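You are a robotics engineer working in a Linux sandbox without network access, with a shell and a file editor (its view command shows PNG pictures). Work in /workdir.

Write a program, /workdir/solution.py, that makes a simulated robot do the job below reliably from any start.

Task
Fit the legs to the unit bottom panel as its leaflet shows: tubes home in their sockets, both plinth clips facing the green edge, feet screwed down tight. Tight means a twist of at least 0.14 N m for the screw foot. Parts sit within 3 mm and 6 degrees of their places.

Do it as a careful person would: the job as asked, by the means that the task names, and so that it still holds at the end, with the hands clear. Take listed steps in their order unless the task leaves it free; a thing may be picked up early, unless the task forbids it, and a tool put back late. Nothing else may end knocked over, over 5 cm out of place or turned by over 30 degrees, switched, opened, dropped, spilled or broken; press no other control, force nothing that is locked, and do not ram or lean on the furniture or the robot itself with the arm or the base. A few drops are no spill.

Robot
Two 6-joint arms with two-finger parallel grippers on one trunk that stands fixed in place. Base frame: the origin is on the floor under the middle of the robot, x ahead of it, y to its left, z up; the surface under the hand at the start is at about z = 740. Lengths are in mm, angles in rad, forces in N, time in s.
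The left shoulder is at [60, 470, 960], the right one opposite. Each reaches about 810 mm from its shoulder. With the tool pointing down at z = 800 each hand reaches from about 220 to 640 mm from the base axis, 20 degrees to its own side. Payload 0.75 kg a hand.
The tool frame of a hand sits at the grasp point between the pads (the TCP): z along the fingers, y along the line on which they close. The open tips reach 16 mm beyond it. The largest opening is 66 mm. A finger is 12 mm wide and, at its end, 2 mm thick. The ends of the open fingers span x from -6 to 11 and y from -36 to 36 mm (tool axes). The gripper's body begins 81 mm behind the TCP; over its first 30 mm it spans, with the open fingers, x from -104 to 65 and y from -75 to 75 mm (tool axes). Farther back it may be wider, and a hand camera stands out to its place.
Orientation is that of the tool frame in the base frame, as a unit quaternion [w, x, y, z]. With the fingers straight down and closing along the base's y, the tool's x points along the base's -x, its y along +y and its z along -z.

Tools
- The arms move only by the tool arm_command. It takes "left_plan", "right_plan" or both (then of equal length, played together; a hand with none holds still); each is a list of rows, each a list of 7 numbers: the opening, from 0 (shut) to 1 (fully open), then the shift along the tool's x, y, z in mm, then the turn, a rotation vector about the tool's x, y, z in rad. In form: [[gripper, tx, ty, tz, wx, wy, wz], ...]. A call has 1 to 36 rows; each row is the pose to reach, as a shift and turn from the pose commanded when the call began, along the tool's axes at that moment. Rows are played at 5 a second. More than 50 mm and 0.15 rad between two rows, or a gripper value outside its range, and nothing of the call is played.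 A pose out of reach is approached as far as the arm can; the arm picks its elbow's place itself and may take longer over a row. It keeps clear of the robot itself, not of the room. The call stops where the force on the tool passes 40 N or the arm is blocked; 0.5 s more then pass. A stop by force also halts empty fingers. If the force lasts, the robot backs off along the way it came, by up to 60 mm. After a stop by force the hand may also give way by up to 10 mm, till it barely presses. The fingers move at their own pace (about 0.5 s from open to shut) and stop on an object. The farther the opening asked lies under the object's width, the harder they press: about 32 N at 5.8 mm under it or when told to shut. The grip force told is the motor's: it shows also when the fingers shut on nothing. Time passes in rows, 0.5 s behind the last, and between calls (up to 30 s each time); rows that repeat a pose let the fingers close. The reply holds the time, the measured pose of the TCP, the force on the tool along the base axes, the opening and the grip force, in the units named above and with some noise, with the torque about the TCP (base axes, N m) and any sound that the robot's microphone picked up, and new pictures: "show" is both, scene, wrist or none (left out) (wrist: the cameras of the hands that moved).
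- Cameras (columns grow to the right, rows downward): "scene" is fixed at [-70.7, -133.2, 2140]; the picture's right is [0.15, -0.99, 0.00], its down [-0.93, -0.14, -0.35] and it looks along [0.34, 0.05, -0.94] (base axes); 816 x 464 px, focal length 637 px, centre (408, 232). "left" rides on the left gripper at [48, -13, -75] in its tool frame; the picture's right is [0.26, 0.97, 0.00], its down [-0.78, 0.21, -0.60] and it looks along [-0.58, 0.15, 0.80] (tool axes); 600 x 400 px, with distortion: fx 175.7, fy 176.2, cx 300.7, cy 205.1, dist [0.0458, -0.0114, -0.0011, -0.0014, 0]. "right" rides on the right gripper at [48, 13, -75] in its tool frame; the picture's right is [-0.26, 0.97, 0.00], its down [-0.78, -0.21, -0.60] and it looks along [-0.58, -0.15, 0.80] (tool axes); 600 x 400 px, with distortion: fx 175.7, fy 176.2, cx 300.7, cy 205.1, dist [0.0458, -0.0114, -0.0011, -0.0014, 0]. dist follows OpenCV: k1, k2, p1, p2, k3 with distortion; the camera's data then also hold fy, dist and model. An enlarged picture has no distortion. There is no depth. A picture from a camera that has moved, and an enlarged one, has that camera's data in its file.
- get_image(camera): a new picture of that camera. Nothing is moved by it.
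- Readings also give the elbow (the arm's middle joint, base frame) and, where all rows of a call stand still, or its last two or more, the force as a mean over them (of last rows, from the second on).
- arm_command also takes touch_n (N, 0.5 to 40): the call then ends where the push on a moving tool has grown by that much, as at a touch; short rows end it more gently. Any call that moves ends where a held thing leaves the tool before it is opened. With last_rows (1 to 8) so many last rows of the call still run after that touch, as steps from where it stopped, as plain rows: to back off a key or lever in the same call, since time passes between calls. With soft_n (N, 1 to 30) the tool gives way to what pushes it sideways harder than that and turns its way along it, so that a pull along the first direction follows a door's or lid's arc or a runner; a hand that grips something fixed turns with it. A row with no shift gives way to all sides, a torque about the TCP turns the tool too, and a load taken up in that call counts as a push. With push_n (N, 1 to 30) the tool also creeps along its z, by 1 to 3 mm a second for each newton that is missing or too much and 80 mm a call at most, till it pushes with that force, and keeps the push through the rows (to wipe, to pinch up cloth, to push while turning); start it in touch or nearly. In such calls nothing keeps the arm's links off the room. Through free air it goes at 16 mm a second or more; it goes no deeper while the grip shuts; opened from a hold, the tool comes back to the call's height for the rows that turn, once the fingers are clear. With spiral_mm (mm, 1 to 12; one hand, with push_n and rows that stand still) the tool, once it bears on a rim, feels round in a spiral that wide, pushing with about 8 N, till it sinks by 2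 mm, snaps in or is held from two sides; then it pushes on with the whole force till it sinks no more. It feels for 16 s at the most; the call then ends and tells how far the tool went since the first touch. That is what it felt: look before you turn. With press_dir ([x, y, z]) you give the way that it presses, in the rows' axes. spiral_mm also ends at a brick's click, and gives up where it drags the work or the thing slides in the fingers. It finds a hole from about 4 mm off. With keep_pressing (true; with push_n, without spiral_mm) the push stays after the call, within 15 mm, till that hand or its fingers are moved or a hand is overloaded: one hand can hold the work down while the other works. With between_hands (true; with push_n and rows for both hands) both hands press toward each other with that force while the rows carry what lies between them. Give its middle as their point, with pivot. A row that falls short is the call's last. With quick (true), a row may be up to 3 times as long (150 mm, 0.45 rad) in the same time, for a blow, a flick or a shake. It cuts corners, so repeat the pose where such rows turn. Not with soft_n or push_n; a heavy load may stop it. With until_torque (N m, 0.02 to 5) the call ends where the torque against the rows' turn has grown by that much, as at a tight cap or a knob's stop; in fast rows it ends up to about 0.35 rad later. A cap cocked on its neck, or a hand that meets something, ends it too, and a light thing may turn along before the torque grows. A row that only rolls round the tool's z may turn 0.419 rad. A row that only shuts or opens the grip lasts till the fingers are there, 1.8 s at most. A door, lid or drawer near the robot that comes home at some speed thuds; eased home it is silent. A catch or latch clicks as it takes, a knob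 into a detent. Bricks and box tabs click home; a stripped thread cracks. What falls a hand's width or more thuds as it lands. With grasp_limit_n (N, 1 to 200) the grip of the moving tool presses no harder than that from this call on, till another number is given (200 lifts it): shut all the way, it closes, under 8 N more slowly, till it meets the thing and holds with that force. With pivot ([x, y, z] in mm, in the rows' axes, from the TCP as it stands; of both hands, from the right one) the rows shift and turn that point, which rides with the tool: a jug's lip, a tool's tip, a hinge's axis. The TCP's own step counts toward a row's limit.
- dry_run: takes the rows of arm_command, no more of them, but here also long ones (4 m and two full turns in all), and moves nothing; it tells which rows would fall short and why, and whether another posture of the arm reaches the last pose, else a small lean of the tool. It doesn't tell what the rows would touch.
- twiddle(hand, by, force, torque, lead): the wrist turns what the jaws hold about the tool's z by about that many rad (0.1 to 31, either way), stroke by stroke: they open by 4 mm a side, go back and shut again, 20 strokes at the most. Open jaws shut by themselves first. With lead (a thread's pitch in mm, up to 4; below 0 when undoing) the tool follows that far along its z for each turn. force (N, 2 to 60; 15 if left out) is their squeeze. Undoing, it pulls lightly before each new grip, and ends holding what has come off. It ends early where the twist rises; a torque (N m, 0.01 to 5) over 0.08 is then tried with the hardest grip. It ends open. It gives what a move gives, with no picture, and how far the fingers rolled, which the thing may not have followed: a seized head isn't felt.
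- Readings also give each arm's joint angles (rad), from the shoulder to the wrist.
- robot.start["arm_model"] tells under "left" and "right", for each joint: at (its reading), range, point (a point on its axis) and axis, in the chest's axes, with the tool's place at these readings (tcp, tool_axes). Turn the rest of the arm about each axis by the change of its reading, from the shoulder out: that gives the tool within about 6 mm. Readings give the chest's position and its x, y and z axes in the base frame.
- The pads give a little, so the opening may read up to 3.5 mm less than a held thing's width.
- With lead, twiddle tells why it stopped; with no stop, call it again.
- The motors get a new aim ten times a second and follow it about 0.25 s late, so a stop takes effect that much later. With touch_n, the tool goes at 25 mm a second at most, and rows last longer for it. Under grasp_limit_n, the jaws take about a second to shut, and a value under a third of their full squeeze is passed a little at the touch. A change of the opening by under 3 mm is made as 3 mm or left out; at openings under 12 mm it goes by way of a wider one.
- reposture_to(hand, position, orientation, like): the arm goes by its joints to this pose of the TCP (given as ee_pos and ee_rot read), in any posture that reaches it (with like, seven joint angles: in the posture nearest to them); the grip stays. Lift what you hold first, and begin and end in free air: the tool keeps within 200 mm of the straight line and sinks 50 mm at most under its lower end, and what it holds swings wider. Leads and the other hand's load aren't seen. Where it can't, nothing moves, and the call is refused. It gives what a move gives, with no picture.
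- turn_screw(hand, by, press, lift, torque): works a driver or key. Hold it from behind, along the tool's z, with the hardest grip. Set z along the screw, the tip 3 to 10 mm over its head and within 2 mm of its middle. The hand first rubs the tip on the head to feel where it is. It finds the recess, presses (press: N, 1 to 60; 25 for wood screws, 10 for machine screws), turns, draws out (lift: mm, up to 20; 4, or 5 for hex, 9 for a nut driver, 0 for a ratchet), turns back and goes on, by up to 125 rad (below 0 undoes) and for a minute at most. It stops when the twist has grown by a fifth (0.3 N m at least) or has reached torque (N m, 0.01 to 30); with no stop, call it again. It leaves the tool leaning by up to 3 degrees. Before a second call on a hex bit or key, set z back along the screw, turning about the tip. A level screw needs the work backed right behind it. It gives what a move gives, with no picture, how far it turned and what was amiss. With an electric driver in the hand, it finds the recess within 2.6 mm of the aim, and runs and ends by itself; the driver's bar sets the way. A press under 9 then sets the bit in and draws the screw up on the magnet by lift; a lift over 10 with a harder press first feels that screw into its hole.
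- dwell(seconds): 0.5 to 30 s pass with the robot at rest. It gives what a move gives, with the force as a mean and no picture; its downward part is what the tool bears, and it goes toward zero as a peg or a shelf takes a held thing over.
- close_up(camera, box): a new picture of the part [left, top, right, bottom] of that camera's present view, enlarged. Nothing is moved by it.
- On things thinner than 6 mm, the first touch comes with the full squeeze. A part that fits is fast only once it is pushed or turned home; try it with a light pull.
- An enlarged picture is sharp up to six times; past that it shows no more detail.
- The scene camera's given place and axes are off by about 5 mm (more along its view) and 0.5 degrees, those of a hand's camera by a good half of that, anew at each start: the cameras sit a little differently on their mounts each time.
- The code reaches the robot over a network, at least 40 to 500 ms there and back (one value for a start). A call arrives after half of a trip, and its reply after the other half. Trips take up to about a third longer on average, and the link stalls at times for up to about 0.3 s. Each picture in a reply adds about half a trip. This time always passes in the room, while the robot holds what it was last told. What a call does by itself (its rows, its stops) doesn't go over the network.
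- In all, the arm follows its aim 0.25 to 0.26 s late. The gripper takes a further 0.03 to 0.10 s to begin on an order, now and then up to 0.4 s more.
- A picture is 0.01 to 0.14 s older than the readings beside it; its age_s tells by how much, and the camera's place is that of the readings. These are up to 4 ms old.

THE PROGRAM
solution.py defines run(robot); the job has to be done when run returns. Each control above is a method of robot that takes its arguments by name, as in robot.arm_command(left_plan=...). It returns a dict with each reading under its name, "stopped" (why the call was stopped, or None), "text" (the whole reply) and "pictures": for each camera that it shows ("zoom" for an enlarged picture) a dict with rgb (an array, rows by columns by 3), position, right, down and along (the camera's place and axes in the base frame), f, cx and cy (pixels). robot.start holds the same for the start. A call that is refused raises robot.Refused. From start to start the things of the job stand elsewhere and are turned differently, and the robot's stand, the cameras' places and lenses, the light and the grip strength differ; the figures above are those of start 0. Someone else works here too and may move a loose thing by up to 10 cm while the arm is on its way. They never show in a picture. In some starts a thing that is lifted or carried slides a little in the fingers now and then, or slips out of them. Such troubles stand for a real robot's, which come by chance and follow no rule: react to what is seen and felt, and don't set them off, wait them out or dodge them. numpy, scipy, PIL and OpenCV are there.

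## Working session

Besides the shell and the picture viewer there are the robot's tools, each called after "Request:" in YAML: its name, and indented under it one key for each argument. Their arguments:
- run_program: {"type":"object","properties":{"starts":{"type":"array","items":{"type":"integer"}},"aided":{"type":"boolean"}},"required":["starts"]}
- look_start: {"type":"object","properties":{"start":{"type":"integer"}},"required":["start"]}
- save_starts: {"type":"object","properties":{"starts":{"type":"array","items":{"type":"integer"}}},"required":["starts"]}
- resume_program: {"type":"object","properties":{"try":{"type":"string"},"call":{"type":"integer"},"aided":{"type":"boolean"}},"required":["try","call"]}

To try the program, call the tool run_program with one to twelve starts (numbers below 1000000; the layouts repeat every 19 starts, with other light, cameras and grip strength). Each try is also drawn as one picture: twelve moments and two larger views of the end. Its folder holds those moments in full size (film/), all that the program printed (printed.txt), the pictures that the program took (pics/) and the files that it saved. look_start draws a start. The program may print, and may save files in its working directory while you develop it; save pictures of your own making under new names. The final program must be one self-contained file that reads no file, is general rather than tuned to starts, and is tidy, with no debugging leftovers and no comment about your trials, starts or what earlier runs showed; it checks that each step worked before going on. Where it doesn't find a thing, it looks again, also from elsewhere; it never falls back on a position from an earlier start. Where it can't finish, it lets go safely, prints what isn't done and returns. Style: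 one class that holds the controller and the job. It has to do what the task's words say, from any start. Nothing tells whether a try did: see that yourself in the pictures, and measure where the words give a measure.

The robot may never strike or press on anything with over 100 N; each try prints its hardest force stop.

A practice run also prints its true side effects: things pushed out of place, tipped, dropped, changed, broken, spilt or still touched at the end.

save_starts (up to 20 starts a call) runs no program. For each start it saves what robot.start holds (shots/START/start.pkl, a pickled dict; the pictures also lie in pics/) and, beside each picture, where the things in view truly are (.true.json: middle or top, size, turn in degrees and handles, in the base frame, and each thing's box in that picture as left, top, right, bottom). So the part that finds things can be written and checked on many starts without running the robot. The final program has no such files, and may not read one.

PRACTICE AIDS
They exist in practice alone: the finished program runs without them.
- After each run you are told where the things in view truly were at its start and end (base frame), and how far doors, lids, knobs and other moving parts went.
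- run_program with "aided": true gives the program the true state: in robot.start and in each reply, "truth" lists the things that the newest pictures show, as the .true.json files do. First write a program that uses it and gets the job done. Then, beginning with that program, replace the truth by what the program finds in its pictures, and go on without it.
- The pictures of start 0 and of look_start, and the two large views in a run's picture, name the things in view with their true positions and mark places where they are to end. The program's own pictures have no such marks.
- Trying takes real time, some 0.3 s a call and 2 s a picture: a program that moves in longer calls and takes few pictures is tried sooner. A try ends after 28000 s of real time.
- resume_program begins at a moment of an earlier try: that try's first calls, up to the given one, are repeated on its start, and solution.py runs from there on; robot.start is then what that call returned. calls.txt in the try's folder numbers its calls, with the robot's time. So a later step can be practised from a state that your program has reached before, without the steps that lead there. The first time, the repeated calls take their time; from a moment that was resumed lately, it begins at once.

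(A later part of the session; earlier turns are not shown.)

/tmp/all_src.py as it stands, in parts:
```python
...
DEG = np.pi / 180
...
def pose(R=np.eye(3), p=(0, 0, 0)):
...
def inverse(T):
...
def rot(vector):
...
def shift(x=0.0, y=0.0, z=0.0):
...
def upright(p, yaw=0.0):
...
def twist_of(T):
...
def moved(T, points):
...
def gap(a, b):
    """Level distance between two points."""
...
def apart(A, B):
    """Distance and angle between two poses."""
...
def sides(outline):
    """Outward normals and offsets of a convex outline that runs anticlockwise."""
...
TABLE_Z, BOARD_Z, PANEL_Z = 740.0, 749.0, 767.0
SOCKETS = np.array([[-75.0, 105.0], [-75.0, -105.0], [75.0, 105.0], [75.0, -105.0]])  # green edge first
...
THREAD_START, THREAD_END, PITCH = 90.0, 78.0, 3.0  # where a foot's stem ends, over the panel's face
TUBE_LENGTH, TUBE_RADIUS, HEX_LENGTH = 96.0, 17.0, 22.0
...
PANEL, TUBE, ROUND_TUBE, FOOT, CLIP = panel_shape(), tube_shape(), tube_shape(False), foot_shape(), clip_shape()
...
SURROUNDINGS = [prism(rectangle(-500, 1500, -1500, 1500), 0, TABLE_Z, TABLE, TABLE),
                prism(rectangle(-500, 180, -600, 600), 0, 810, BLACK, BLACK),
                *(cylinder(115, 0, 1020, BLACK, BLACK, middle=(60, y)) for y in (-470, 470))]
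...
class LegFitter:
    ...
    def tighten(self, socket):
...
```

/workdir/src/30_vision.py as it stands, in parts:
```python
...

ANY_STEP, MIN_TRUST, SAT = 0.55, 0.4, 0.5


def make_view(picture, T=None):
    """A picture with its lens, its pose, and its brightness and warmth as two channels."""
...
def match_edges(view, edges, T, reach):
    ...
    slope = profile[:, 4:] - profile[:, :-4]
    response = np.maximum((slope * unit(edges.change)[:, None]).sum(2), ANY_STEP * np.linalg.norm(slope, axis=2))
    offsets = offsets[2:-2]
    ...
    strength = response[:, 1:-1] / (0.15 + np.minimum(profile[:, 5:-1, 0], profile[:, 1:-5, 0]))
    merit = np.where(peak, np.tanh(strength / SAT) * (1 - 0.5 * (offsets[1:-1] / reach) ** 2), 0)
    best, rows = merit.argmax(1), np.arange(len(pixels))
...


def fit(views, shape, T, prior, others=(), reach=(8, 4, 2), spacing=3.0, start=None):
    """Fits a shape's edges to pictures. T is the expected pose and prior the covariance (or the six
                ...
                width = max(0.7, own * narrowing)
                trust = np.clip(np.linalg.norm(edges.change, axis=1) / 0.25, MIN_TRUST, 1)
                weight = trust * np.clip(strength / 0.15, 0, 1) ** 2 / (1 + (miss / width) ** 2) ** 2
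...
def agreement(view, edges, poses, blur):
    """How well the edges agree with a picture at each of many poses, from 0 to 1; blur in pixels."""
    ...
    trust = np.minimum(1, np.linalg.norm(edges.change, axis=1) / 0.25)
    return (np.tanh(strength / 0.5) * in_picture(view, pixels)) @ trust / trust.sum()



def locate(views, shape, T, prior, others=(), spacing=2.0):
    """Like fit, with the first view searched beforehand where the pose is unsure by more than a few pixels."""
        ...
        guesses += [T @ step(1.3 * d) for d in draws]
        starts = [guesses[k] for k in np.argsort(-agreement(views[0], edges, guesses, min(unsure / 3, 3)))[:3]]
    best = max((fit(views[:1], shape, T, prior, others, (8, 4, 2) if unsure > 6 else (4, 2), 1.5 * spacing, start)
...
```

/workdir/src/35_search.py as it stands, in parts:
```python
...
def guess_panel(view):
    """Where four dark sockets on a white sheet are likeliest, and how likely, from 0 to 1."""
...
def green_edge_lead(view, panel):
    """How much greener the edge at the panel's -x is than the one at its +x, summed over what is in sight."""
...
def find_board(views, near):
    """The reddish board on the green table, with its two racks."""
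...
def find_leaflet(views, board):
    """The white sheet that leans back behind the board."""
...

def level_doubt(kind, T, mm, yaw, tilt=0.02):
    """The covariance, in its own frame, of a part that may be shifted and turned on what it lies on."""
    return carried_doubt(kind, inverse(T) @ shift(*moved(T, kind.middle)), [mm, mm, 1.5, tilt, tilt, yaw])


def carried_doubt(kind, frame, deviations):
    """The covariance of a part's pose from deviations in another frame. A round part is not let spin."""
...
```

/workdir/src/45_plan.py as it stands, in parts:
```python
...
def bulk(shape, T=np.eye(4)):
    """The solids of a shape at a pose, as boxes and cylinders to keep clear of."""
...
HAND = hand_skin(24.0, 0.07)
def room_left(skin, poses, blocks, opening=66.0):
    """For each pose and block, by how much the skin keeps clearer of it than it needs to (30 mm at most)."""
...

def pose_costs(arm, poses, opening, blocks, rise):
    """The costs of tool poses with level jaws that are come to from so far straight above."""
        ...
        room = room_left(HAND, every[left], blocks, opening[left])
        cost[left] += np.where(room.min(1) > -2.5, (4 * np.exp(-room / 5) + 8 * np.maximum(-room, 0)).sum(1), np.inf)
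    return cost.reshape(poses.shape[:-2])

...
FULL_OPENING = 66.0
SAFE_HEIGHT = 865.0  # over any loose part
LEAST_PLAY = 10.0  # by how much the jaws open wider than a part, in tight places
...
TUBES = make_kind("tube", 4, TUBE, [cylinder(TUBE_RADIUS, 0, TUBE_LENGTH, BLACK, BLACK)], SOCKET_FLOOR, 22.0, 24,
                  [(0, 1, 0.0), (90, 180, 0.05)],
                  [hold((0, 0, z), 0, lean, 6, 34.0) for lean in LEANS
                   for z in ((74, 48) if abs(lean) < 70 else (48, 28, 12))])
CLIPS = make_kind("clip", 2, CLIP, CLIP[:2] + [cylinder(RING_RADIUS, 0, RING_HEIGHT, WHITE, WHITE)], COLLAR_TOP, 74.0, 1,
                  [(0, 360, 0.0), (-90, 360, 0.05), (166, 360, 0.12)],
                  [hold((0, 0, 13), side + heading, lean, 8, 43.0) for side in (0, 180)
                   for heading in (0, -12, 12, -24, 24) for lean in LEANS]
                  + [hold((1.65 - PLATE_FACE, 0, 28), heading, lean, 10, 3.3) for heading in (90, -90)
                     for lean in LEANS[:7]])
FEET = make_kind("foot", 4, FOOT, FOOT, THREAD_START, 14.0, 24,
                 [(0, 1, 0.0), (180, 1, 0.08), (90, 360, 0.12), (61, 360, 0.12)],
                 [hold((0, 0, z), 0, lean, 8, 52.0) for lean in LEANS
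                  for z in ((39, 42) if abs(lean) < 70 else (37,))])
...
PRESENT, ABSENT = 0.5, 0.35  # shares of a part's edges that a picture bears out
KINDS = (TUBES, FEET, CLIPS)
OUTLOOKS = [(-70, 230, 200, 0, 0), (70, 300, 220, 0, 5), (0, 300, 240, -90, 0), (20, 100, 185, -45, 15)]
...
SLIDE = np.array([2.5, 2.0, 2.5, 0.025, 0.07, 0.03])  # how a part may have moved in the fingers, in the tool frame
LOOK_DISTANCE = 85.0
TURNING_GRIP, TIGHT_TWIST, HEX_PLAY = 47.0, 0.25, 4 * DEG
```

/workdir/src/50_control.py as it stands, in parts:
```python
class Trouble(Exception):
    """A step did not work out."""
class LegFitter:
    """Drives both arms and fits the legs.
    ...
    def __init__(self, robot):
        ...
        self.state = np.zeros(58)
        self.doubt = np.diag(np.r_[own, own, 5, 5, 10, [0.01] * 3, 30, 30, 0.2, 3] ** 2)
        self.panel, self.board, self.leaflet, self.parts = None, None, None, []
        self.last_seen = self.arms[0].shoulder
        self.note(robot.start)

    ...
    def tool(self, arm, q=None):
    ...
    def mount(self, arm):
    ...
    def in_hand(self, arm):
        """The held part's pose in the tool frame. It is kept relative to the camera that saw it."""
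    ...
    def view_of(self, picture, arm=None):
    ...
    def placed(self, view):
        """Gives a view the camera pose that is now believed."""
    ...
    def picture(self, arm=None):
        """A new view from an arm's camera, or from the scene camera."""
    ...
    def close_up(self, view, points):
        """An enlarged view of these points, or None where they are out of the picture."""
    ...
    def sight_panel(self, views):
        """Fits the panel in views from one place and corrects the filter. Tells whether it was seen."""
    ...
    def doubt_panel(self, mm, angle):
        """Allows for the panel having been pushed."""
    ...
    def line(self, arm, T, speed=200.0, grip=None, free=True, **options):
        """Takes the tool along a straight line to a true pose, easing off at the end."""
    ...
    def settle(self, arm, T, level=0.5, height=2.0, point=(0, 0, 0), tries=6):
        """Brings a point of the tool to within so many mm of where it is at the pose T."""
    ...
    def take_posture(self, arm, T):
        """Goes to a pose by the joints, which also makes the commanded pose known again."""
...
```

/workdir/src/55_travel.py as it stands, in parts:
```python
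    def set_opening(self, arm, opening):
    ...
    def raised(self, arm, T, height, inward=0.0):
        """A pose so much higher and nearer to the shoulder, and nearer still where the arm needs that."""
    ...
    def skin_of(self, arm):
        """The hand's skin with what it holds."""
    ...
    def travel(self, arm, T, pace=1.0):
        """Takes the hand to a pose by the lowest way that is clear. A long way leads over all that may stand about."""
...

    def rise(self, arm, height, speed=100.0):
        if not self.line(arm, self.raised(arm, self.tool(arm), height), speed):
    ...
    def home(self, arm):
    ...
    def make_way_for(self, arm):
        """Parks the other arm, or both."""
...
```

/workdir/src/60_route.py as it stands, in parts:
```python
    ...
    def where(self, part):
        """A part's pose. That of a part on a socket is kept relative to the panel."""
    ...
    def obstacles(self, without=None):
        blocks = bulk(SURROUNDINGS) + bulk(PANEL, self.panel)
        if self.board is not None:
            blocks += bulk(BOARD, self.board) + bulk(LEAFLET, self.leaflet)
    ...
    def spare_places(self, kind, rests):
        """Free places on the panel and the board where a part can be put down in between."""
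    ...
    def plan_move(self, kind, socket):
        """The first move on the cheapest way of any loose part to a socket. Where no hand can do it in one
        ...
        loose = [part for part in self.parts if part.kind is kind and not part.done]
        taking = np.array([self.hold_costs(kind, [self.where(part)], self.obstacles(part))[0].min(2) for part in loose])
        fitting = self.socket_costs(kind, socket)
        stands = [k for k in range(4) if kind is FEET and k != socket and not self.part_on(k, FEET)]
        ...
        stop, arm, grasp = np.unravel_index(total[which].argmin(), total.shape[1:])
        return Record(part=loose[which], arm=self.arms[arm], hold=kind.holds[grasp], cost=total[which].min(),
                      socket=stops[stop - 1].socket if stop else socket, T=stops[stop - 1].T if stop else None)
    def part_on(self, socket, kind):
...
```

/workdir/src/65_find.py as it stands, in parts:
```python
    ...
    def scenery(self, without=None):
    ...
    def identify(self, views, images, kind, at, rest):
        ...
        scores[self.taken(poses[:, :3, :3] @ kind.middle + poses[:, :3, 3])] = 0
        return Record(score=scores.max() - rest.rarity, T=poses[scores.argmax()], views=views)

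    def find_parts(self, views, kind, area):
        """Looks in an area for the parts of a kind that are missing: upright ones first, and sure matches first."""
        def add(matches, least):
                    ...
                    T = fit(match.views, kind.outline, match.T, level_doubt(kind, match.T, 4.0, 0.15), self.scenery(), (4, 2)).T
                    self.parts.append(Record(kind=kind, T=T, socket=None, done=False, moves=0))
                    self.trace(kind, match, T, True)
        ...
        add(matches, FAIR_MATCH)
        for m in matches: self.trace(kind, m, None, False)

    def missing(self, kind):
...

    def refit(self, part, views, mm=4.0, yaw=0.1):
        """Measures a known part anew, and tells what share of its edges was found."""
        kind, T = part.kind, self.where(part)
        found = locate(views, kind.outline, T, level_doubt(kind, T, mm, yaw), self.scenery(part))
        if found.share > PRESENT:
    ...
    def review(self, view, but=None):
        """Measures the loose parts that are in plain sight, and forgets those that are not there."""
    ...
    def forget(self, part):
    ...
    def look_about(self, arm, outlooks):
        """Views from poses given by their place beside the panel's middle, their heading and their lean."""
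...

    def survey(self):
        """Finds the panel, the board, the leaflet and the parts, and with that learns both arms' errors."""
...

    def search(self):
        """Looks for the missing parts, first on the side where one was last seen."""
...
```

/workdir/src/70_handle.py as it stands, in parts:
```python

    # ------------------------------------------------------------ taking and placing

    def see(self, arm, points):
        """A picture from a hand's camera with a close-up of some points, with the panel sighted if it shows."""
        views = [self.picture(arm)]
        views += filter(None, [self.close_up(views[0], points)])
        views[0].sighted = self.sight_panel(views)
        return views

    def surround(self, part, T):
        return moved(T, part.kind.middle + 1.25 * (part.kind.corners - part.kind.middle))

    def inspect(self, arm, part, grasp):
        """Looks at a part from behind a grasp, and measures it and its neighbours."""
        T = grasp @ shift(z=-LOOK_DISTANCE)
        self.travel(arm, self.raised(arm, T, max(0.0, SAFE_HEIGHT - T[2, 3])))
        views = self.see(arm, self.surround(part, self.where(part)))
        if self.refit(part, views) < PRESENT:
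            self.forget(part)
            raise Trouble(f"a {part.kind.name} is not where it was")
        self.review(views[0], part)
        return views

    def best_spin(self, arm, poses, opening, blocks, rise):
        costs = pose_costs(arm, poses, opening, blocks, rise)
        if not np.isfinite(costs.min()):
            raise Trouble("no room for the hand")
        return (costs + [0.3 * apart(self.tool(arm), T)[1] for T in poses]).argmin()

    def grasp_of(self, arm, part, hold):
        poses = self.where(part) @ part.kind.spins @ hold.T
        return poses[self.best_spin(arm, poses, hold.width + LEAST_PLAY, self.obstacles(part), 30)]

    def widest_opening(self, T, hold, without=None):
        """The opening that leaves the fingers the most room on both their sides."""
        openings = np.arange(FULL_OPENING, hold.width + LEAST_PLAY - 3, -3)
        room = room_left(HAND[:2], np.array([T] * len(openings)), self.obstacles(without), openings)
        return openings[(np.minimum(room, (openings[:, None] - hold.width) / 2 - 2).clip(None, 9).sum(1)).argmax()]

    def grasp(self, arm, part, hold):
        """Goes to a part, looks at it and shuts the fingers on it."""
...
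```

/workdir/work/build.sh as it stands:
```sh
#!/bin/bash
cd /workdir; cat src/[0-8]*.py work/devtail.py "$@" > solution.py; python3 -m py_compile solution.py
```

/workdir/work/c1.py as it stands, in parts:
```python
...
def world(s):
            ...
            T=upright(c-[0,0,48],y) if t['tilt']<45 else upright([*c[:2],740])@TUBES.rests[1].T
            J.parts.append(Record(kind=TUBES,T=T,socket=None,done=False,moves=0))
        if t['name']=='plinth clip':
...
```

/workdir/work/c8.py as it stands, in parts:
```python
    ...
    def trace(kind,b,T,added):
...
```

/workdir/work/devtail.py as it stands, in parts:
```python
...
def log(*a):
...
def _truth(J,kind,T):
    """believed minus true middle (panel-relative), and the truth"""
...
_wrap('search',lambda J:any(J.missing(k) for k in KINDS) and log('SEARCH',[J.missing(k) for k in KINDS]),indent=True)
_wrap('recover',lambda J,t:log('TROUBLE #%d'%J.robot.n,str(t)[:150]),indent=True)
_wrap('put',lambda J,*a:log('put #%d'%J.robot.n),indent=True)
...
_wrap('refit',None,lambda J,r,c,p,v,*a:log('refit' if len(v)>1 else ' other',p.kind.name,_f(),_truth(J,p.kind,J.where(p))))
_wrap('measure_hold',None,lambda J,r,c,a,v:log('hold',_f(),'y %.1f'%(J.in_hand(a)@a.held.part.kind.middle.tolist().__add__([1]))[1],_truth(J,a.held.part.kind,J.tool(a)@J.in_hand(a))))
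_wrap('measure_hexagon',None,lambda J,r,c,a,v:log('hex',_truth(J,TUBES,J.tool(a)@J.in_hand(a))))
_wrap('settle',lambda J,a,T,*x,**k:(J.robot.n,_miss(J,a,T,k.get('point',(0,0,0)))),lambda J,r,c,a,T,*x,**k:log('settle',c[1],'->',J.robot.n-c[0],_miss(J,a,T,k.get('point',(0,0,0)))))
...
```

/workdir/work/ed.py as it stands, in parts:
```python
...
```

```bash
cd /workdir && cat > /tmp/e.py <<'EOF'
exec(open('/workdir/work/ed.py').read())
edit('src/30_vision.py',[
("starts = [guesses[k] for k in np.argsort(-agreement(views[0], edges, guesses, min(unsure / 3, 3)))[:3]]",
 "starts += [guesses[k] for k in np.argsort(-agreement(views[0], edges, guesses, min(unsure / 3, 3)))[:3]]"),
("ANY_STEP, MIN_TRUST, SAT = 0.55, 0.4, 0.5\n\n\n",""),
("ANY_STEP * np","0.55 * np"),("strength / SAT","strength / 0.5"),("0.25, MIN_TRUST, 1)","0.25, 0.4, 1)"),
])
edit('src/35_search.py',[
("def level_doubt(kind, T, mm, yaw, tilt=0.02):","def level_doubt(kind, T, mm, yaw, height=1.5):"),
("[mm, mm, 1.5, tilt, tilt, yaw]","[mm, mm, height, 0.02, 0.02, yaw]"),
])
edit('src/45_plan.py',[
("def pose_costs(arm, poses, opening, blocks, rise):","def pose_costs(arm, poses, opening, blocks, rise, squeeze=2.5):"),
("room.min(1) > -2.5","room.min(1) > -squeeze"),
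])
edit('src/50_control.py',[
("        self.last_seen = self.arms[0].shoulder\n","        self.last_seen, self.phantoms = self.arms[0].shoulder, []\n"),
])
edit('src/60_route.py',[
("for part in loose])\n        fitting","+ part.failures\n                           for part in loose])\n        fitting"),
("hold=kind.holds[grasp], cost","hold=kind.holds[grasp], index=(arm, grasp), cost"),
])
edit('src/65_find.py',[
("self.parts.append(Record(kind=kind, T=T, socket=None, done=False, moves=0))",
 "self.parts.append(Record(kind=kind, T=T, socket=None, done=False, moves=0, inspected=False,\n                                             failures=np.zeros((2, len(kind.holds)))))"),
("        return Record(score=scores.max() - rest.rarity,","        doubts = sum(gap(at, phantom) < 40 for phantom in self.phantoms)\n        return Record(score=scores.max() - rest.rarity - 0.1 * doubts,"),
("def refit(self, part, views, mm=4.0, yaw=0.1):","def refit(self, part, views, mm=4.0, height=1.5):"),
("level_doubt(kind, T, mm, yaw), self.scenery(part))","level_doubt(kind, T, mm, 0.1, height), self.scenery(part))"),
("        for m in matches: self.trace(kind, m, None, False)\n",""),
])
swap('src/65_find.py',"    def survey(self):","    def search(self):",'''    def find_panel(self, views, looks):
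        """Guesses the panel's place from some views, and measures it from the outlooks of arms.
        Gives the new views. Of its two ends, the one nearer to the former green edge is taken for that."""
        for attempt in range(3):
            guess = max((guess_panel(self.placed(view)) for view in views), key=lambda guess: guess[1])[0]
            if self.panel is not None and guess[:3, 0] @ self.panel[:3, 0] < 0:
                guess = guess @ upright([0, 0, 0], np.pi)
            self.panel = guess
            self.doubt_panel(20.0, 0.1)
            views = [view for arm, outlooks in looks for view in self.look_about(arm, outlooks)]
            if sum(view.sighted for view in views) > len(views) / 2:
                return [self.placed(view) for view in views]
        raise Trouble("the panel was not found")

    def survey(self):
        """Finds the panel, the board, the leaflet and the parts, and with that learns both arms' errors."""
        views = [self.view_of(self.robot.start["pictures"][arm.name], arm) for arm in self.arms]
        views.append(self.view_of(self.robot.start["pictures"]["scene"]))
        for arm in self.arms:
            self.take_posture(arm, self.home(arm))
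        views = self.find_panel(views + [self.picture()], [(arm, OUTLOOKS) for arm in self.arms[::-1]])
        if sum(green_edge_lead(view, self.panel) for view in views) < 0:
            signs = np.ones(len(self.state))
            signs[self.PANEL] = -1, -1, 1
            self.panel, self.doubt = self.panel @ upright([0, 0, 0], np.pi), self.doubt * np.outer(signs, signs)
        board = find_board(views, self.panel[:3, 3])
        self.board, self.leaflet = board, find_leaflet(views, board)
        for kind in KINDS:
            self.find_parts(views, kind, (self.board @ shift(70), (240, 480)))

''')
edit('src/50_control.py',[("5, 5, 10, [0.01] * 3, 30, 30, 0.2, 3]","5, 5, 10, [0.01] * 3, 22, 22, 0.17, 3]")])
edit('src/55_travel.py',[
("        blocks = bulk","        blocks = bulk") if False else ("    def rise(self, arm, height, speed=100.0):","    def rise(self, arm, height, speed=100.0):"),
])
edit('src/60_route.py',[
("        blocks = bulk(SURROUNDINGS) + bulk(PANEL, self.panel)\n","        blocks = bulk(SURROUNDINGS) + ([] if self.panel is None else bulk(PANEL, self.panel))\n"),
])
open('/workdir/src/70_handle.py','w').write('''
    # ------------------------------------------------------------ taking and placing

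    def see(self, arm, points):
        """A picture from a hand's camera with a close-up of some points, with the panel sighted if it shows."""
        views = [self.picture(arm)]
        views += filter(None, [self.close_up(views[0], points)])
        views[0].sighted = self.sight_panel(views)
        return views

    def surround(self, part, T):
        return moved(T, part.kind.middle + 1.25 * (part.kind.corners - part.kind.middle))

    def inspect(self, arm, part, grasp, mm=4.0, height=1.5):
        """Looks at a part from behind a grasp, and measures it and its neighbours."""
        T = grasp @ shift(z=-LOOK_DISTANCE)
        self.travel(arm, self.raised(arm, T, max(0.0, SAFE_HEIGHT - T[2, 3])))
        views = self.see(arm, self.surround(part, self.where(part)))
        if part.socket is not None and not views[0].sighted:
            raise Trouble("the panel is not where it was")
        if self.refit(part, views, mm, height) < PRESENT and self.refit(part, views, 3 * mm, 2 * height) < PRESENT:
            self.forget(part)
            self.phantoms += [] if part.inspected else [self.last_seen]
            raise Trouble(f"a {part.kind.name} is not where it was")
        part.inspected = True
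        self.review(views[0], part)
        return views

    def tell_ends(self, tube, views):
        """Finds which end of a lying tube is the hexagonal one. Tells whether it is the one that was thought."""
        ends = [tube.T, tube.T @ pose(rot([np.pi, 0, 0]), [0, 0, TUBE_LENGTH])]
        shares = [self.fit_hexagon(views, T, self.scenery(tube)).share for T in ends]
        self.trace3(shares)
        tube.T = ends[int(shares[1] > shares[0] + 0.02)]
        return tube.T is ends[0]

    def best_spin(self, arm, poses, opening, blocks, rise):
        costs = pose_costs(arm, poses, opening, blocks, rise, 5.0)
        if not np.isfinite(costs.min()):
            raise Trouble("no room for the hand")
        return (costs + [0.3 * apart(self.tool(arm), T)[1] for T in poses]).argmin()

    def grasp_of(self, arm, part, hold):
        poses = self.where(part) @ part.kind.spins @ hold.T
        return poses[self.best_spin(arm, poses, hold.width + LEAST_PLAY, self.obstacles(part), 30)]

    def best_opening(self, T, hold, without=None):
        """The opening that leaves the fingers the most room on both their sides."""
        openings = np.arange(min(FULL_OPENING, hold.width + 28), hold.width + LEAST_PLAY - 3, -3)
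        room = room_left(HAND[:2], np.array([T] * len(openings)), self.obstacles(without), openings)
        return openings[(np.minimum(room, (openings[:, None] - hold.width) / 2 - 2).clip(None, 9).sum(1)).argmax()]

    def gripping(self, arm, hold):
        return max(hold.width - 4.5, 1.0) < arm.opening < hold.width + 1.5

    def grasp(self, arm, part, hold):
        """Goes to a part, looks at it and shuts the fingers on it."""
        self.make_way_for(arm)
        known = len(self.parts)
        views = self.inspect(arm, part, self.grasp_of(arm, part, hold))
        if len(self.parts) < known:
            raise Trouble("something has been moved")
        if part.kind is TUBES and self.where(part)[2, 2] < 0.5 and not self.tell_ends(part, views):
            raise Trouble("a tube lies the other way round")
        T = self.grasp_of(arm, part, hold)
        self.set_opening(arm, self.best_opening(T, hold, part))
        self.travel(arm, T, 0.5)
        self.settle(arm, T, 1.8, tries=2)
        self.set_opening(arm, 0)
        if not self.gripping(arm, hold):
            self.let_go(arm, hold)
            raise Trouble(f"the fingers missed a {part.kind.name}")
        G = inverse(self.tool(arm)) @ self.where(part)
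        G[1, 3] -= (inverse(self.tool(arm)) @ T)[1, 3]
        self.forget(part)
        arm.held = Record(part=part, hold=hold, shape=part.kind.outline, from_camera=inverse(self.mount(arm)) @ G,
                          measured=False)

    def let_go(self, arm, hold):
        self.set_opening(arm, min(self.best_opening(self.tool(arm), hold), 6 * hold.width))
        arm.held = None

    def measure_hold(self, arm, views):
        """Finds how the held part sits in the fingers. What was measured before stands unless the picture
        speaks clearly against it."""
        held, kind = arm.held, arm.held.part.kind
        if not self.gripping(arm, held.hold):
            raise Trouble(f"the {kind.name} has slipped")
        T, others = views[0].T @ held.from_camera, self.scenery(held.part)
        prior = carried_doubt(kind, inverse(self.in_hand(arm)), SLIDE)
        found = locate(views, held.shape, T, prior, others, 1.5)
        if found.share < 0.7:
            found = max(found, locate(views, held.shape, T, 9 * prior, others, 1.5), key=lambda found: found.share)
        if held.measured:
            same = fit(views, held.shape, T, prior / 200, others, (4, 3), 1.5)
            found = same if same.share > found.share - 0.08 else found
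        self.trace4(arm, found, T)
        if found.share < PRESENT:
            raise Trouble(f"the {kind.name} does not show in the fingers")
        held.from_camera, held.measured = inverse(views[0].T) @ found.T, True

    def fit_hexagon(self, views, T, others):
        prior = np.array([1.5, 1.5, 1.5, 0.02, 0.02, 0.25])
        return max((fit(views, TUBE, T @ upright([0, 0, 0], a * DEG), prior, others, (10, 5, 3), 1.5) for a in (0, 20, 40)),
                   key=lambda found: found.share)

    def measure_hexagon(self, arm, views):
        """Finds how the hexagon of the held tube is turned."""
        found = self.fit_hexagon(views, views[0].T @ arm.held.from_camera, self.scenery(arm.held.part))
        arm.held.from_camera, arm.held.shape = inverse(views[0].T) @ found.T, TUBE

    def see_hold(self, arm, more=()):
        """Looks at the held part, and at some more points, and measures how it is held."""
        views = self.see(arm, [*self.surround(arm.held.part, self.tool(arm) @ self.in_hand(arm)), *more])
        self.measure_hold(arm, views)
        return views

    def pick(self, move):
        arm, part = move.arm, move.part
        self.grasp(arm, part, move.hold)
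        self.rise(arm, 35 + (0 if part.socket is None else part.kind.stroke))
        views = self.see_hold(arm)
        if part.kind is TUBES and move.socket is not None:
            self.measure_hexagon(arm, views)

    def seat_of(self, kind, socket):
        """Where a part comes to sit on a socket. Clips and feet go by the top of the tube there."""
        at = SOCKETS[socket] if kind is TUBES else moved(self.part_on(socket, TUBES).T, [0, 0, TUBE_LENGTH])[:2]
        return self.panel @ shift(*at, kind.seat)

    def lower(self, arm, goal, stroke):
        """Takes the held part down to its place, first just past the entry. Tells whether it got there."""
        for height, slack in ((stroke - 8, 4.5), (0, 3.0))[stroke == 0:]:
            if not self.line(arm, shift(z=height - 1) @ goal, 45, free=False):
                return False
            if (self.tool(arm) @ self.in_hand(arm))[2, 3] - (goal @ self.in_hand(arm))[2, 3] > height + slack:
                return False
        return True

    def put(self, arm, socket, place=None):
        """Fits the held part on a socket, or stands it at a place."""
        part, hold, kind = arm.held.part, arm.held.hold, arm.held.part.kind
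        stroke = 0 if socket is None else kind.stroke
        spins = kind.spins[::4] if kind is TUBES and stroke else kind.spins

        def goals():
            return (self.seat_of(kind, socket) if stroke else place) @ spins @ inverse(self.in_hand(arm))
        spin = self.best_spin(arm, goals(), hold.width + LEAST_PLAY, self.obstacles(), stroke + 15)
        self.travel(arm, self.raised(arm, goals()[spin], stroke + 20))
        for attempt in range(6):
            views = self.see_hold(arm, self.surround(part, shift(z=stroke / 2) @ goals()[spin] @ self.in_hand(arm)))
            if stroke and not views[0].sighted:
                raise Trouble("the panel is not where it was")
            if stroke and kind is not TUBES and self.refit(self.part_on(socket, TUBES), views, 1.2) < PRESENT:
                raise Trouble("the tube does not show")
            goal, end = goals()[spin], self.in_hand(arm)[:3, 3]
            off = gap(moved(self.tool(arm), end), moved(goal, end))
            self.travel(arm, shift(z=stroke + 7) @ goal, 0.3)
            self.settle(arm, shift(z=stroke + 7) @ goal, 0.6 if stroke else 3, point=end, tries=3)
            if off > 8 and stroke:
                continue
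            if self.lower(arm, goal, stroke) or not stroke:
                break
            self.doubt_panel(1.0, 0.005)
            self.line(arm, shift(z=stroke + 12) @ goal, 60)
        else:
            raise Trouble(f"the {kind.name} does not go on")
        if not self.gripping(arm, hold):
            raise Trouble(f"the {kind.name} has slipped")
        T = goal @ self.in_hand(arm)
        self.let_go(arm, hold)
        part.T, part.socket, part.moves = inverse(self.panel) @ T if stroke else T, socket, part.moves + 1
        part.failures[:] = 0
        self.parts.append(part)
        if stroke:
            self.doubt_panel(1.0, 0.005)
        self.inspect(arm, part, goal, *((1.5, 4.0) if stroke else (4.0, 1.5)))
        if stroke and part.T[2, 3] > kind.seat + 4:
            part.T, part.socket = self.where(part), None
            raise Trouble(f"the {kind.name} is not home")
''')
open('/workdir/src/80_job.py','w').write('''
    # ------------------------------------------------------------ after a mishap

    def set_aside(self, arm):
        """Puts the held part down at the free place that is easiest to reach as it is held."""
        kind, hold = arm.held.part.kind, arm.held.hold
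        places = np.array(self.spare_places(kind, kind.rests[:2]))
        poses = places[:, None] @ kind.spins @ inverse(self.in_hand(arm))
        costs = pose_costs(arm, poses, hold.width + LEAST_PLAY, self.obstacles(), 20, 5.0).min(1)
        self.put(arm, None, places[(costs + 6 * (places[:, 2, 3] < PANEL_Z - 1) + 12 * (places[:, 2, 2] < 0.9)).argmin()])

    def lay_down(self, arm):
        """Lowers what is held, unseen, till it touches a free place, and lets it go."""
        kind, hold, now = arm.held.part.kind, arm.held.hold, self.tool(arm)
        places = self.spare_places(kind, kind.rests[1:2]) or [self.panel]
        place = min(places, key=lambda T: gap(T[:3, 3], now[:3, 3]) + 10 * abs(T[2, 3] - PANEL_Z - 15))
        corners = moved(now @ self.in_hand(arm), kind.corners)
        floor = moved(place, kind.corners)[:, 2].min()
        T = shift(*(moved(place, kind.middle) - corners.mean(0))[:2], floor - corners[:, 2].min()) @ now
        self.travel(arm, self.raised(arm, T, 40), 0.5)
        self.line(arm, T, 25, free=False, touch_n=10)
        self.last_seen = T[:3, 3]
        self.let_go(arm, hold)

    def draw_back(self, arm):
        """Lifts a hand clear of all parts. An empty one first opens, in case it is shut on something fixed."""
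        if arm.held and not self.gripping(arm, arm.held.hold):
            self.last_seen, arm.held = self.tool(arm)[:3, 3], None
        if not arm.held and arm.grip < 0.99:
            self.set_opening(arm, min(FULL_OPENING, arm.opening + 12))
        lowest = moved(self.tool(arm), np.vstack([patch.points for patch in self.skin_of(arm)]))[:, 2].min()
        if lowest < PANEL_Z + 145:
            self.rise(arm, PANEL_Z + 150 - lowest, 60)

    def check_panel(self, arm):
        """Makes sure where the panel is, and finds it anew if it has been moved."""
        self.doubt_panel(4.0, 0.03)
        views = self.look_about(arm, OUTLOOKS[-1:])
        if not views[0].sighted:
            views = self.find_panel(views + [self.picture()], [(arm, OUTLOOKS[::3])])
        self.review(views[-1])

    def recover(self):
        """Gets both hands empty and clear, and the panel's place sure again."""
        for arm in self.arms:
            self.draw_back(arm)
        arm = min(self.arms, key=lambda arm: gap(self.tool(arm)[:3, 3], self.panel[:3, 3]) - 1000 * bool(arm.held))
        self.check_panel(arm)
        if arm.held:
            arm.held.part.failures += 0.5
            self.set_aside(arm) if arm.held.part.failures.min() < 1.4 else self.lay_down(arm)

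    def persist(self, action, *arguments):
        """Does a step, and after a mishap puts things in order and does it again."""
        in_order = True
        for attempt in range(ATTEMPTS):
            try:
                if not in_order and self.board is not None:
                    self.recover()
                return action(*arguments)
            except (Trouble, self.robot.Refused) as trouble:
                self.trace5(trouble)
                in_order, reason = False, str(trouble)
        raise Trouble(reason)

    # ------------------------------------------------------------ the job

    def bring(self, kind, socket):
        """Gets a part of a kind onto a socket. A grasp that has failed is less likely to be chosen again."""
        for attempt in range(6):
            if self.part_on(socket, kind):
                self.part_on(socket, kind).done = True
                return
            self.search()
            move = self.plan_move(kind, socket)
            if move is None:
                raise Trouble(f"no {kind.name} is within reach")
            move.part.failures[move.index] += 4
            self.pick(move)
            self.put(move.arm, move.socket, move.T)
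        raise Trouble(f"no {kind.name} gets to its socket")

    def fit_foot(self, kind, socket):
        self.bring(kind, socket)
        self.tighten(socket)

    def steps(self):
        """The leaflet's steps; within each, the sockets that are farthest from where the parts lie go first."""
        return [(kind, socket) for kind, arm in ((TUBES, self.arms[0]), (CLIPS, self.arms[0]), (FEET, self.arms[1]))
                for socket in sorted(range(kind.count), key=lambda k: -gap(moved(self.panel, [*SOCKETS[k], 0]), arm.shoulder))]

    def do_job(self):
        if self.board is None:
            self.persist(self.survey)
        for kind, socket in self.steps():
            if not (kind is FEET and self.part_on(socket, kind) and self.part_on(socket, kind).T[2, 3] < THREAD_END + 1.5):
                self.persist(self.fit_foot if kind is FEET else self.bring, kind, socket)
        self.make_way_for(None)
''')
edit('src/45_plan.py',[("LOOK_DISTANCE = 85.0\n","LOOK_DISTANCE = 85.0\nATTEMPTS = 9\n")])
edit('src/60_route.py',[("        taking = np.array(","        if not loose:\n            return None\n        taking = np.array(")])
edit('work/devtail.py',[
("_wrap('recover',lambda J,t:log('TROUBLE #%d'%J.robot.n,str(t)[:150]),indent=True)",
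"""_wrap('recover',lambda J:log('RECOVER'),indent=True)
LegFitter.trace3=lambda J,s: log('ends',np.round(s,2).tolist())
LegFitter.trace4=lambda J,a,f,T: log('hold %.2f/%d'%(f.share,f.seen),twist_of(inverse(T)@f.T)*[1,1,1,57,57,57],_truth(J,a.held.part.kind,f.T))
LegFitter.trace5=lambda J,t: log('TROUBLE #%d'%J.robot.n,str(t)[:150])"""),
("_wrap('measure_hold',None,lambda J,r,c,a,v:log('hold',_f(),'y %.1f'%(J.in_hand(a)@a.held.part.kind.middle.tolist().__add__([1]))[1],_truth(J,a.held.part.kind,J.tool(a)@J.in_hand(a))))\n",""),
])
EOF
python3 /tmp/e.py && work/build.sh && sed -i 's/done=False,moves=0)/done=False,moves=0,failures=0)/' work/c1.py && python3 work/c1.py 14 2 6
```

```text
14 1s t1:L30[5] t3:L20[4] t0:L20[4] t2:L20[4] c1:L20[15] c0:L0[9] f3:R0[16]>n0>L10 f2:R30[5] f1:R30[5] f0:R0[1]
2 2s t3:L30[5] t1:L20[4] t2:L20[4] t0:L20[4] c1:L0[7] c0:L0[10] f2:L20[7] f0:R20[18]>n1>L10 f3:R40[7] f1:R20[3]
6 3s t3:L0[22]>(-90,35)>R30 t1:L30[8] t2:L30[5] t0:L20[4] c1:L10p[28]>(-90,0)>R10 c0:L0[7] f2:R10[22]>n1>L30 f0:R40[10] f3:R30[6] f1:R20[3]
```

Request:
run_program:
  starts: [14,2,0,13]
  aided: true

```text
start 14: the program ran to its end; ended at 926 s after 590 calls; force stops 0; side effects: none; picture: runs/016_start14/film.png
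truly, at the start (base frame, mm): unit bottom panel middle [371.0, 75.0, 773.0], turned 1.0 degrees; leg tube middle [358.0, 243.0, 797.0], turned 49.0 degrees; leg tube middle [508.0, 377.0, 797.0], turned 162.0 degrees; leg tube middle [375.0, 438.0, 797.0], turned -67.0 degrees; leg tube middle [294.0, 398.0, 797.0], turned 79.0 degrees; plinth clip middle [278.0, 316.0, 765.0], turned -128.0 degrees; plinth clip middle [277.0, 472.0, 765.0], turned 138.0 degrees; screw foot middle [502.0, -245.0, 771.0], turned -29.0 degrees; screw foot middle [419.0, -324.0, 771.0], turned 164.0 degrees; screw foot middle [281.0, -263.0, 772.0], turned 53.0 degrees; screw foot middle [488.0, -141.0, 771.0], turned -16.0 degrees; unit legs kit board middle [372.0, 85.0, 758.0], turned -88.0 degrees; unit legs leaflet middle [666.0, 189.0, 873.0], turned -89.0 degrees
truly, at the end (base frame, mm): unit bottom panel middle [370.0, 77.0, 773.0], turned 0.0 degrees; leg tube middle [475.0, 153.0, 823.0], turned 60.0 degrees; leg tube middle [476.0, 3.0, 823.0], turned -180.0 degrees; leg tube middle [265.0, 152.0, 823.0], turned 62.0 degrees; plinth clip middle [266.0, -7.0, 813.0], turned 2.0 degrees; plinth clip middle [475.0, -7.0, 813.0], turned -1.0 degrees; screw foot middle [265.0, 152.0, 867.0], turned 74.0 degrees; screw foot middle [475.0, 153.0, 867.0], turned 80.0 degrees; screw foot middle [266.0, 2.0, 867.0], turned -120.0 degrees; screw foot middle [476.0, 3.0, 867.0], turned 44.0 degrees; wax tin middle [480.0, 735.0, 749.0], turned -90.0 degrees; brown mailer right inner wall middle [353.0, 809.0, 741.0], turned to 0.0 degrees (shut 90.0, open 0.0); brown mailer right wall top middle [353.0, 842.0, 741.0], turned to 0.0 degrees (shut 90.0, open 0.0)
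truly, parts that move: brown mailer right inner wall turns from 90 (shut) to 0 (open) degrees: 0 at the start, 0 to 0 on the way, 0 at the end; brown mailer right wall top turns from 90 (shut) to 0 (open) degrees: 0 at the start, 0 to 0 on the way, 0 at the end; brown mailer right outer wall turns from 90 (shut) to 0 (open) degrees: -0 at the start, -0 to -0 on the way, -0 at the end

start 2: the program ran to its end; ended at 622 s after 383 calls; force stops 2, the hardest at 49 N; side effects: plinth foot2 is still touched; picture: runs/016_start2/film.png
truly, at the start (base frame, mm): unit bottom panel middle [423.0, 142.0, 773.0], turned -90.0 degrees; leg tube middle [357.0, 519.0, 797.0], turned -168.0 degrees; leg tube middle [402.0, 366.0, 797.0], turned -90.0 degrees; leg tube middle [540.0, 460.0, 797.0], turned -37.0 degrees; leg tube middle [487.0, 367.0, 797.0], turned -90.0 degrees; plinth clip middle [519.0, 537.0, 765.0], turned 42.0 degrees; plinth clip middle [324.0, 451.0, 765.0], turned -171.0 degrees; screw foot middle [389.0, -269.0, 771.0], turned 9.0 degrees; screw foot middle [309.0, -129.0, 772.0], turned -63.0 degrees; screw foot middle [507.0, -175.0, 771.0], turned 112.0 degrees; screw foot middle [310.0, -257.0, 771.0], turned 103.0 degrees; unit legs kit board middle [414.0, 142.0, 758.0], turned -90.0 degrees; unit legs leaflet middle [702.0, 185.0, 873.0], turned -96.0 degrees
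truly, at the end (base frame, mm): unit bottom panel middle [420.0, 167.0, 773.0], turned -94.0 degrees; leg tube middle [354.0, 277.0, 823.0], turned 146.0 degrees; leg tube middle [503.0, 266.0, 823.0], turned -94.0 degrees; leg tube middle [488.0, 56.0, 823.0], turned -34.0 degrees; leg tube middle [301.0, 451.0, 768.0], turned -144.0 degrees; plinth clip middle [331.0, 66.0, 813.0], turned -94.0 degrees; plinth clip middle [344.0, 278.0, 813.0], turned -91.0 degrees; screw foot middle [332.0, 404.0, 774.0], turned 57.0 degrees; screw foot middle [503.0, 266.0, 867.0], turned -34.0 degrees; screw foot middle [350.0, 285.0, 915.0], turned -73.0 degrees; screw foot middle [310.0, -257.0, 771.0], turned 103.0 degrees; unit legs kit board middle [414.0, 142.0, 758.0], turned -90.0 degrees; unit legs leaflet middle [702.0, 185.0, 873.0], turned -96.0 degrees
truly, parts that move: brown mailer right back ear turns from 90 (shut) to 0 (open) degrees: 0 at the start, 0 to 0 on the way, 0 at the end; brown mailer right lid wing turns from 90 (shut) to 0 (open) degrees: 0 at the start, 0 to 0 on the way, 0 at the end; brown mailer right inner wall turns from 90 (shut) to 0 (open) degrees: 0 at the start, 0 to 0 on the way, 0 at the end; brown mailer right wall top turns from 90 (shut) to 0 (open) degrees: 0 at the start, 0 to 0 on the way, 0 at the end
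 socket)
    ~~~~~~~~~~~~^^^^^^^^^^^^^^^^^^^^^^^^^^^^^^^^^^^^^^^^^^^^^^^^^^^^^^^^^^^^^
  File "solution.py", line 1647, in persist
    raise Trouble(reason)
<run_path>.Trouble: the tube does not show

start 0: the program ran to its end; ended at 852 s after 595 calls; force stops 0; side effects: none; picture: runs/016_start0/film.png
truly, at the start (base frame, mm): unit bottom panel middle [425.0, -23.0, 773.0], turned -90.0 degrees; leg tube middle [542.0, 307.0, 797.0], turned 64.0 degrees; leg tube middle [405.0, 202.0, 797.0], turned -90.0 degrees; leg tube middle [409.0, 335.0, 797.0], turned -166.0 degrees; leg tube middle [515.0, 364.0, 797.0], turned 95.0 degrees; plinth clip middle [330.0, 310.0, 765.0], turned -143.0 degrees; plinth clip middle [332.0, 218.0, 765.0], turned -155.0 degrees; screw foot middle [285.0, -290.0, 771.0], turned 4.0 degrees; screw foot middle [415.0, -410.0, 771.0], turned -111.0 degrees; screw foot middle [512.0, -260.0, 771.0], turned 7.0 degrees; screw foot middle [504.0, -403.0, 771.0], turned 79.0 degrees; unit legs kit board middle [415.0, -23.0, 758.0], turned -90.0 degrees; unit legs leaflet middle [682.0, 87.0, 873.0], turned -90.0 degrees
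truly, at the end (base frame, mm): unit bottom panel middle [424.0, -23.0, 773.0], turned -90.0 degrees; leg tube middle [499.0, 82.0, 823.0], turned 93.0 degrees; leg tube middle [500.0, -128.0, 823.0], turned -90.0 degrees; leg tube middle [349.0, 82.0, 823.0], turned -147.0 degrees; leg tube middle [350.0, -128.0, 823.0], turned 93.0 degrees; plinth clip middle [339.0, 81.0, 813.0], turned -89.0 degrees; plinth clip middle [340.0, -128.0, 813.0], turned -92.0 degrees; screw foot middle [350.0, -128.0, 867.0], turned 84.0 degrees; screw foot middle [349.0, 82.0, 867.0], turned 43.0 degrees; screw foot middle [500.0, -128.0, 867.0], turned 41.0 degrees; screw foot middle [499.0, 82.0, 867.0], turned -22.0 degrees; brown mailer right inner wall middle [403.0, 709.0, 741.0], turned to 0.0 degrees (shut 90.0, open 0.0); wax tin middle [530.0, 635.0, 749.0], turned -90.0 degrees; brown mailer right front ear middle [317.0, 785.0, 741.0], turned to -0.0 degrees (shut 90.0, open 0.0); brown mailer right outer wall middle [403.0, 776.0, 741.0], turned to -0.0 degrees (shut 90.0, open 0.0); yellow carton middle [565.0, 715.0, 749.0], turned -84.0 degrees
truly, parts that move: brown mailer right inner wall turns from 90 (shut) to 0 (open) degrees: 0 at the start, 0 to 0 on the way, 0 at the end; brown mailer right wall top turns from 90 (shut) to 0 (open) degrees: 0 at the start, 0 to 0 on the way, 0 at the end; brown mailer right front ear turns from 90 (shut) to 0 (open) degrees: -0 at the start, -0 to -0 on the way, -0 at the end; brown mailer right outer wall turns from 90 (shut) to 0 (open) degrees: -0 at the start, -0 to -0 on the way, -0 at the end; brown mailer right back ear turns from 90 (shut) to 0 (open) degrees: 0 at the start, 0 to 0 on the way, 0 at the end

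start 13: the program ran to its end; ended at 1131 s after 815 calls; force stops 0; side effects: none; picture: runs/016_start13/film.png
truly, at the start (base frame, mm): unit bottom panel middle [397.0, 113.0, 773.0], turned -91.0 degrees; leg tube middle [271.0, 507.0, 797.0], turned -65.0 degrees; leg tube middle [254.0, 344.0, 797.0], turned 34.0 degrees; leg tube middle [388.0, 494.0, 797.0], turned 89.0 degrees; leg tube middle [452.0, 480.0, 797.0], turned -2.0 degrees; plinth clip middle [582.0, 402.0, 765.0], turned 94.0 degrees; plinth clip middle [312.0, 427.0, 765.0], turned 149.0 degrees; screw foot middle [371.0, -278.0, 771.0], turned 163.0 degrees; screw foot middle [259.0, -260.0, 771.0], turned 20.0 degrees; screw foot middle [503.0, -139.0, 771.0], turned 65.0 degrees; screw foot middle [274.0, -144.0, 771.0], turned -45.0 degrees; unit legs kit board middle [387.0, 113.0, 758.0], turned -91.0 degrees; unit legs leaflet middle [679.0, 32.0, 873.0], turned -90.0 degrees
truly, at the end (base frame, mm): unit bottom panel middle [395.0, 116.0, 773.0], turned -91.0 degrees; leg tube middle [322.0, 222.0, 823.0], turned 93.0 degrees; leg tube middle [472.0, 220.0, 823.0], turned 32.0 degrees; leg tube middle [319.0, 12.0, 823.0], turned 92.0 degrees; leg tube middle [468.0, 10.0, 823.0], turned 31.0 degrees; plinth clip middle [309.0, 13.0, 813.0], turned -92.0 degrees; plinth clip middle [312.0, 223.0, 813.0], turned -91.0 degrees; screw foot middle [322.0, 222.0, 867.0], turned 26.0 degrees; screw foot middle [319.0, 12.0, 867.0], turned 151.0 degrees; screw foot middle [468.0, 10.0, 867.0], turned 127.0 degrees; screw foot middle [472.0, 220.0, 867.0], turned -33.0 degrees; wax tin middle [480.0, 735.0, 749.0], turned -90.0 degrees; brown mailer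 right inner wall middle [353.0, 809.0, 741.0], turned to 0.0 degrees (shut 90.0, open 0.0); brown mailer right wall top middle [353.0, 842.0, 741.0], turned to 0.0 degrees (shut 90.0, open 0.0)
truly, parts that move: brown mailer right inner wall turns from 90 (shut) to 0 (open) degrees: 0 at the start, 0 to 0 on the way, 0 at the end; brown mailer right wall top turns from 90 (shut) to 0 (open) degrees: 0 at the start, 0 to 0 on the way, 0 at the end; brown mailer right back ear turns from 90 (shut) to 0 (open) degrees: 0 at the start, 0 to 0 on the way, 0 at the end; brown mailer right outer wall turns from 90 (shut) to 0 (open) degrees: -0 at the start, -0 to -0 on the way, -0 at the end; brown mailer right front ear turns from 90 (shut) to 0 (open) degrees: -0 at the start, -0 to -0 on the way, -0 at the end
```

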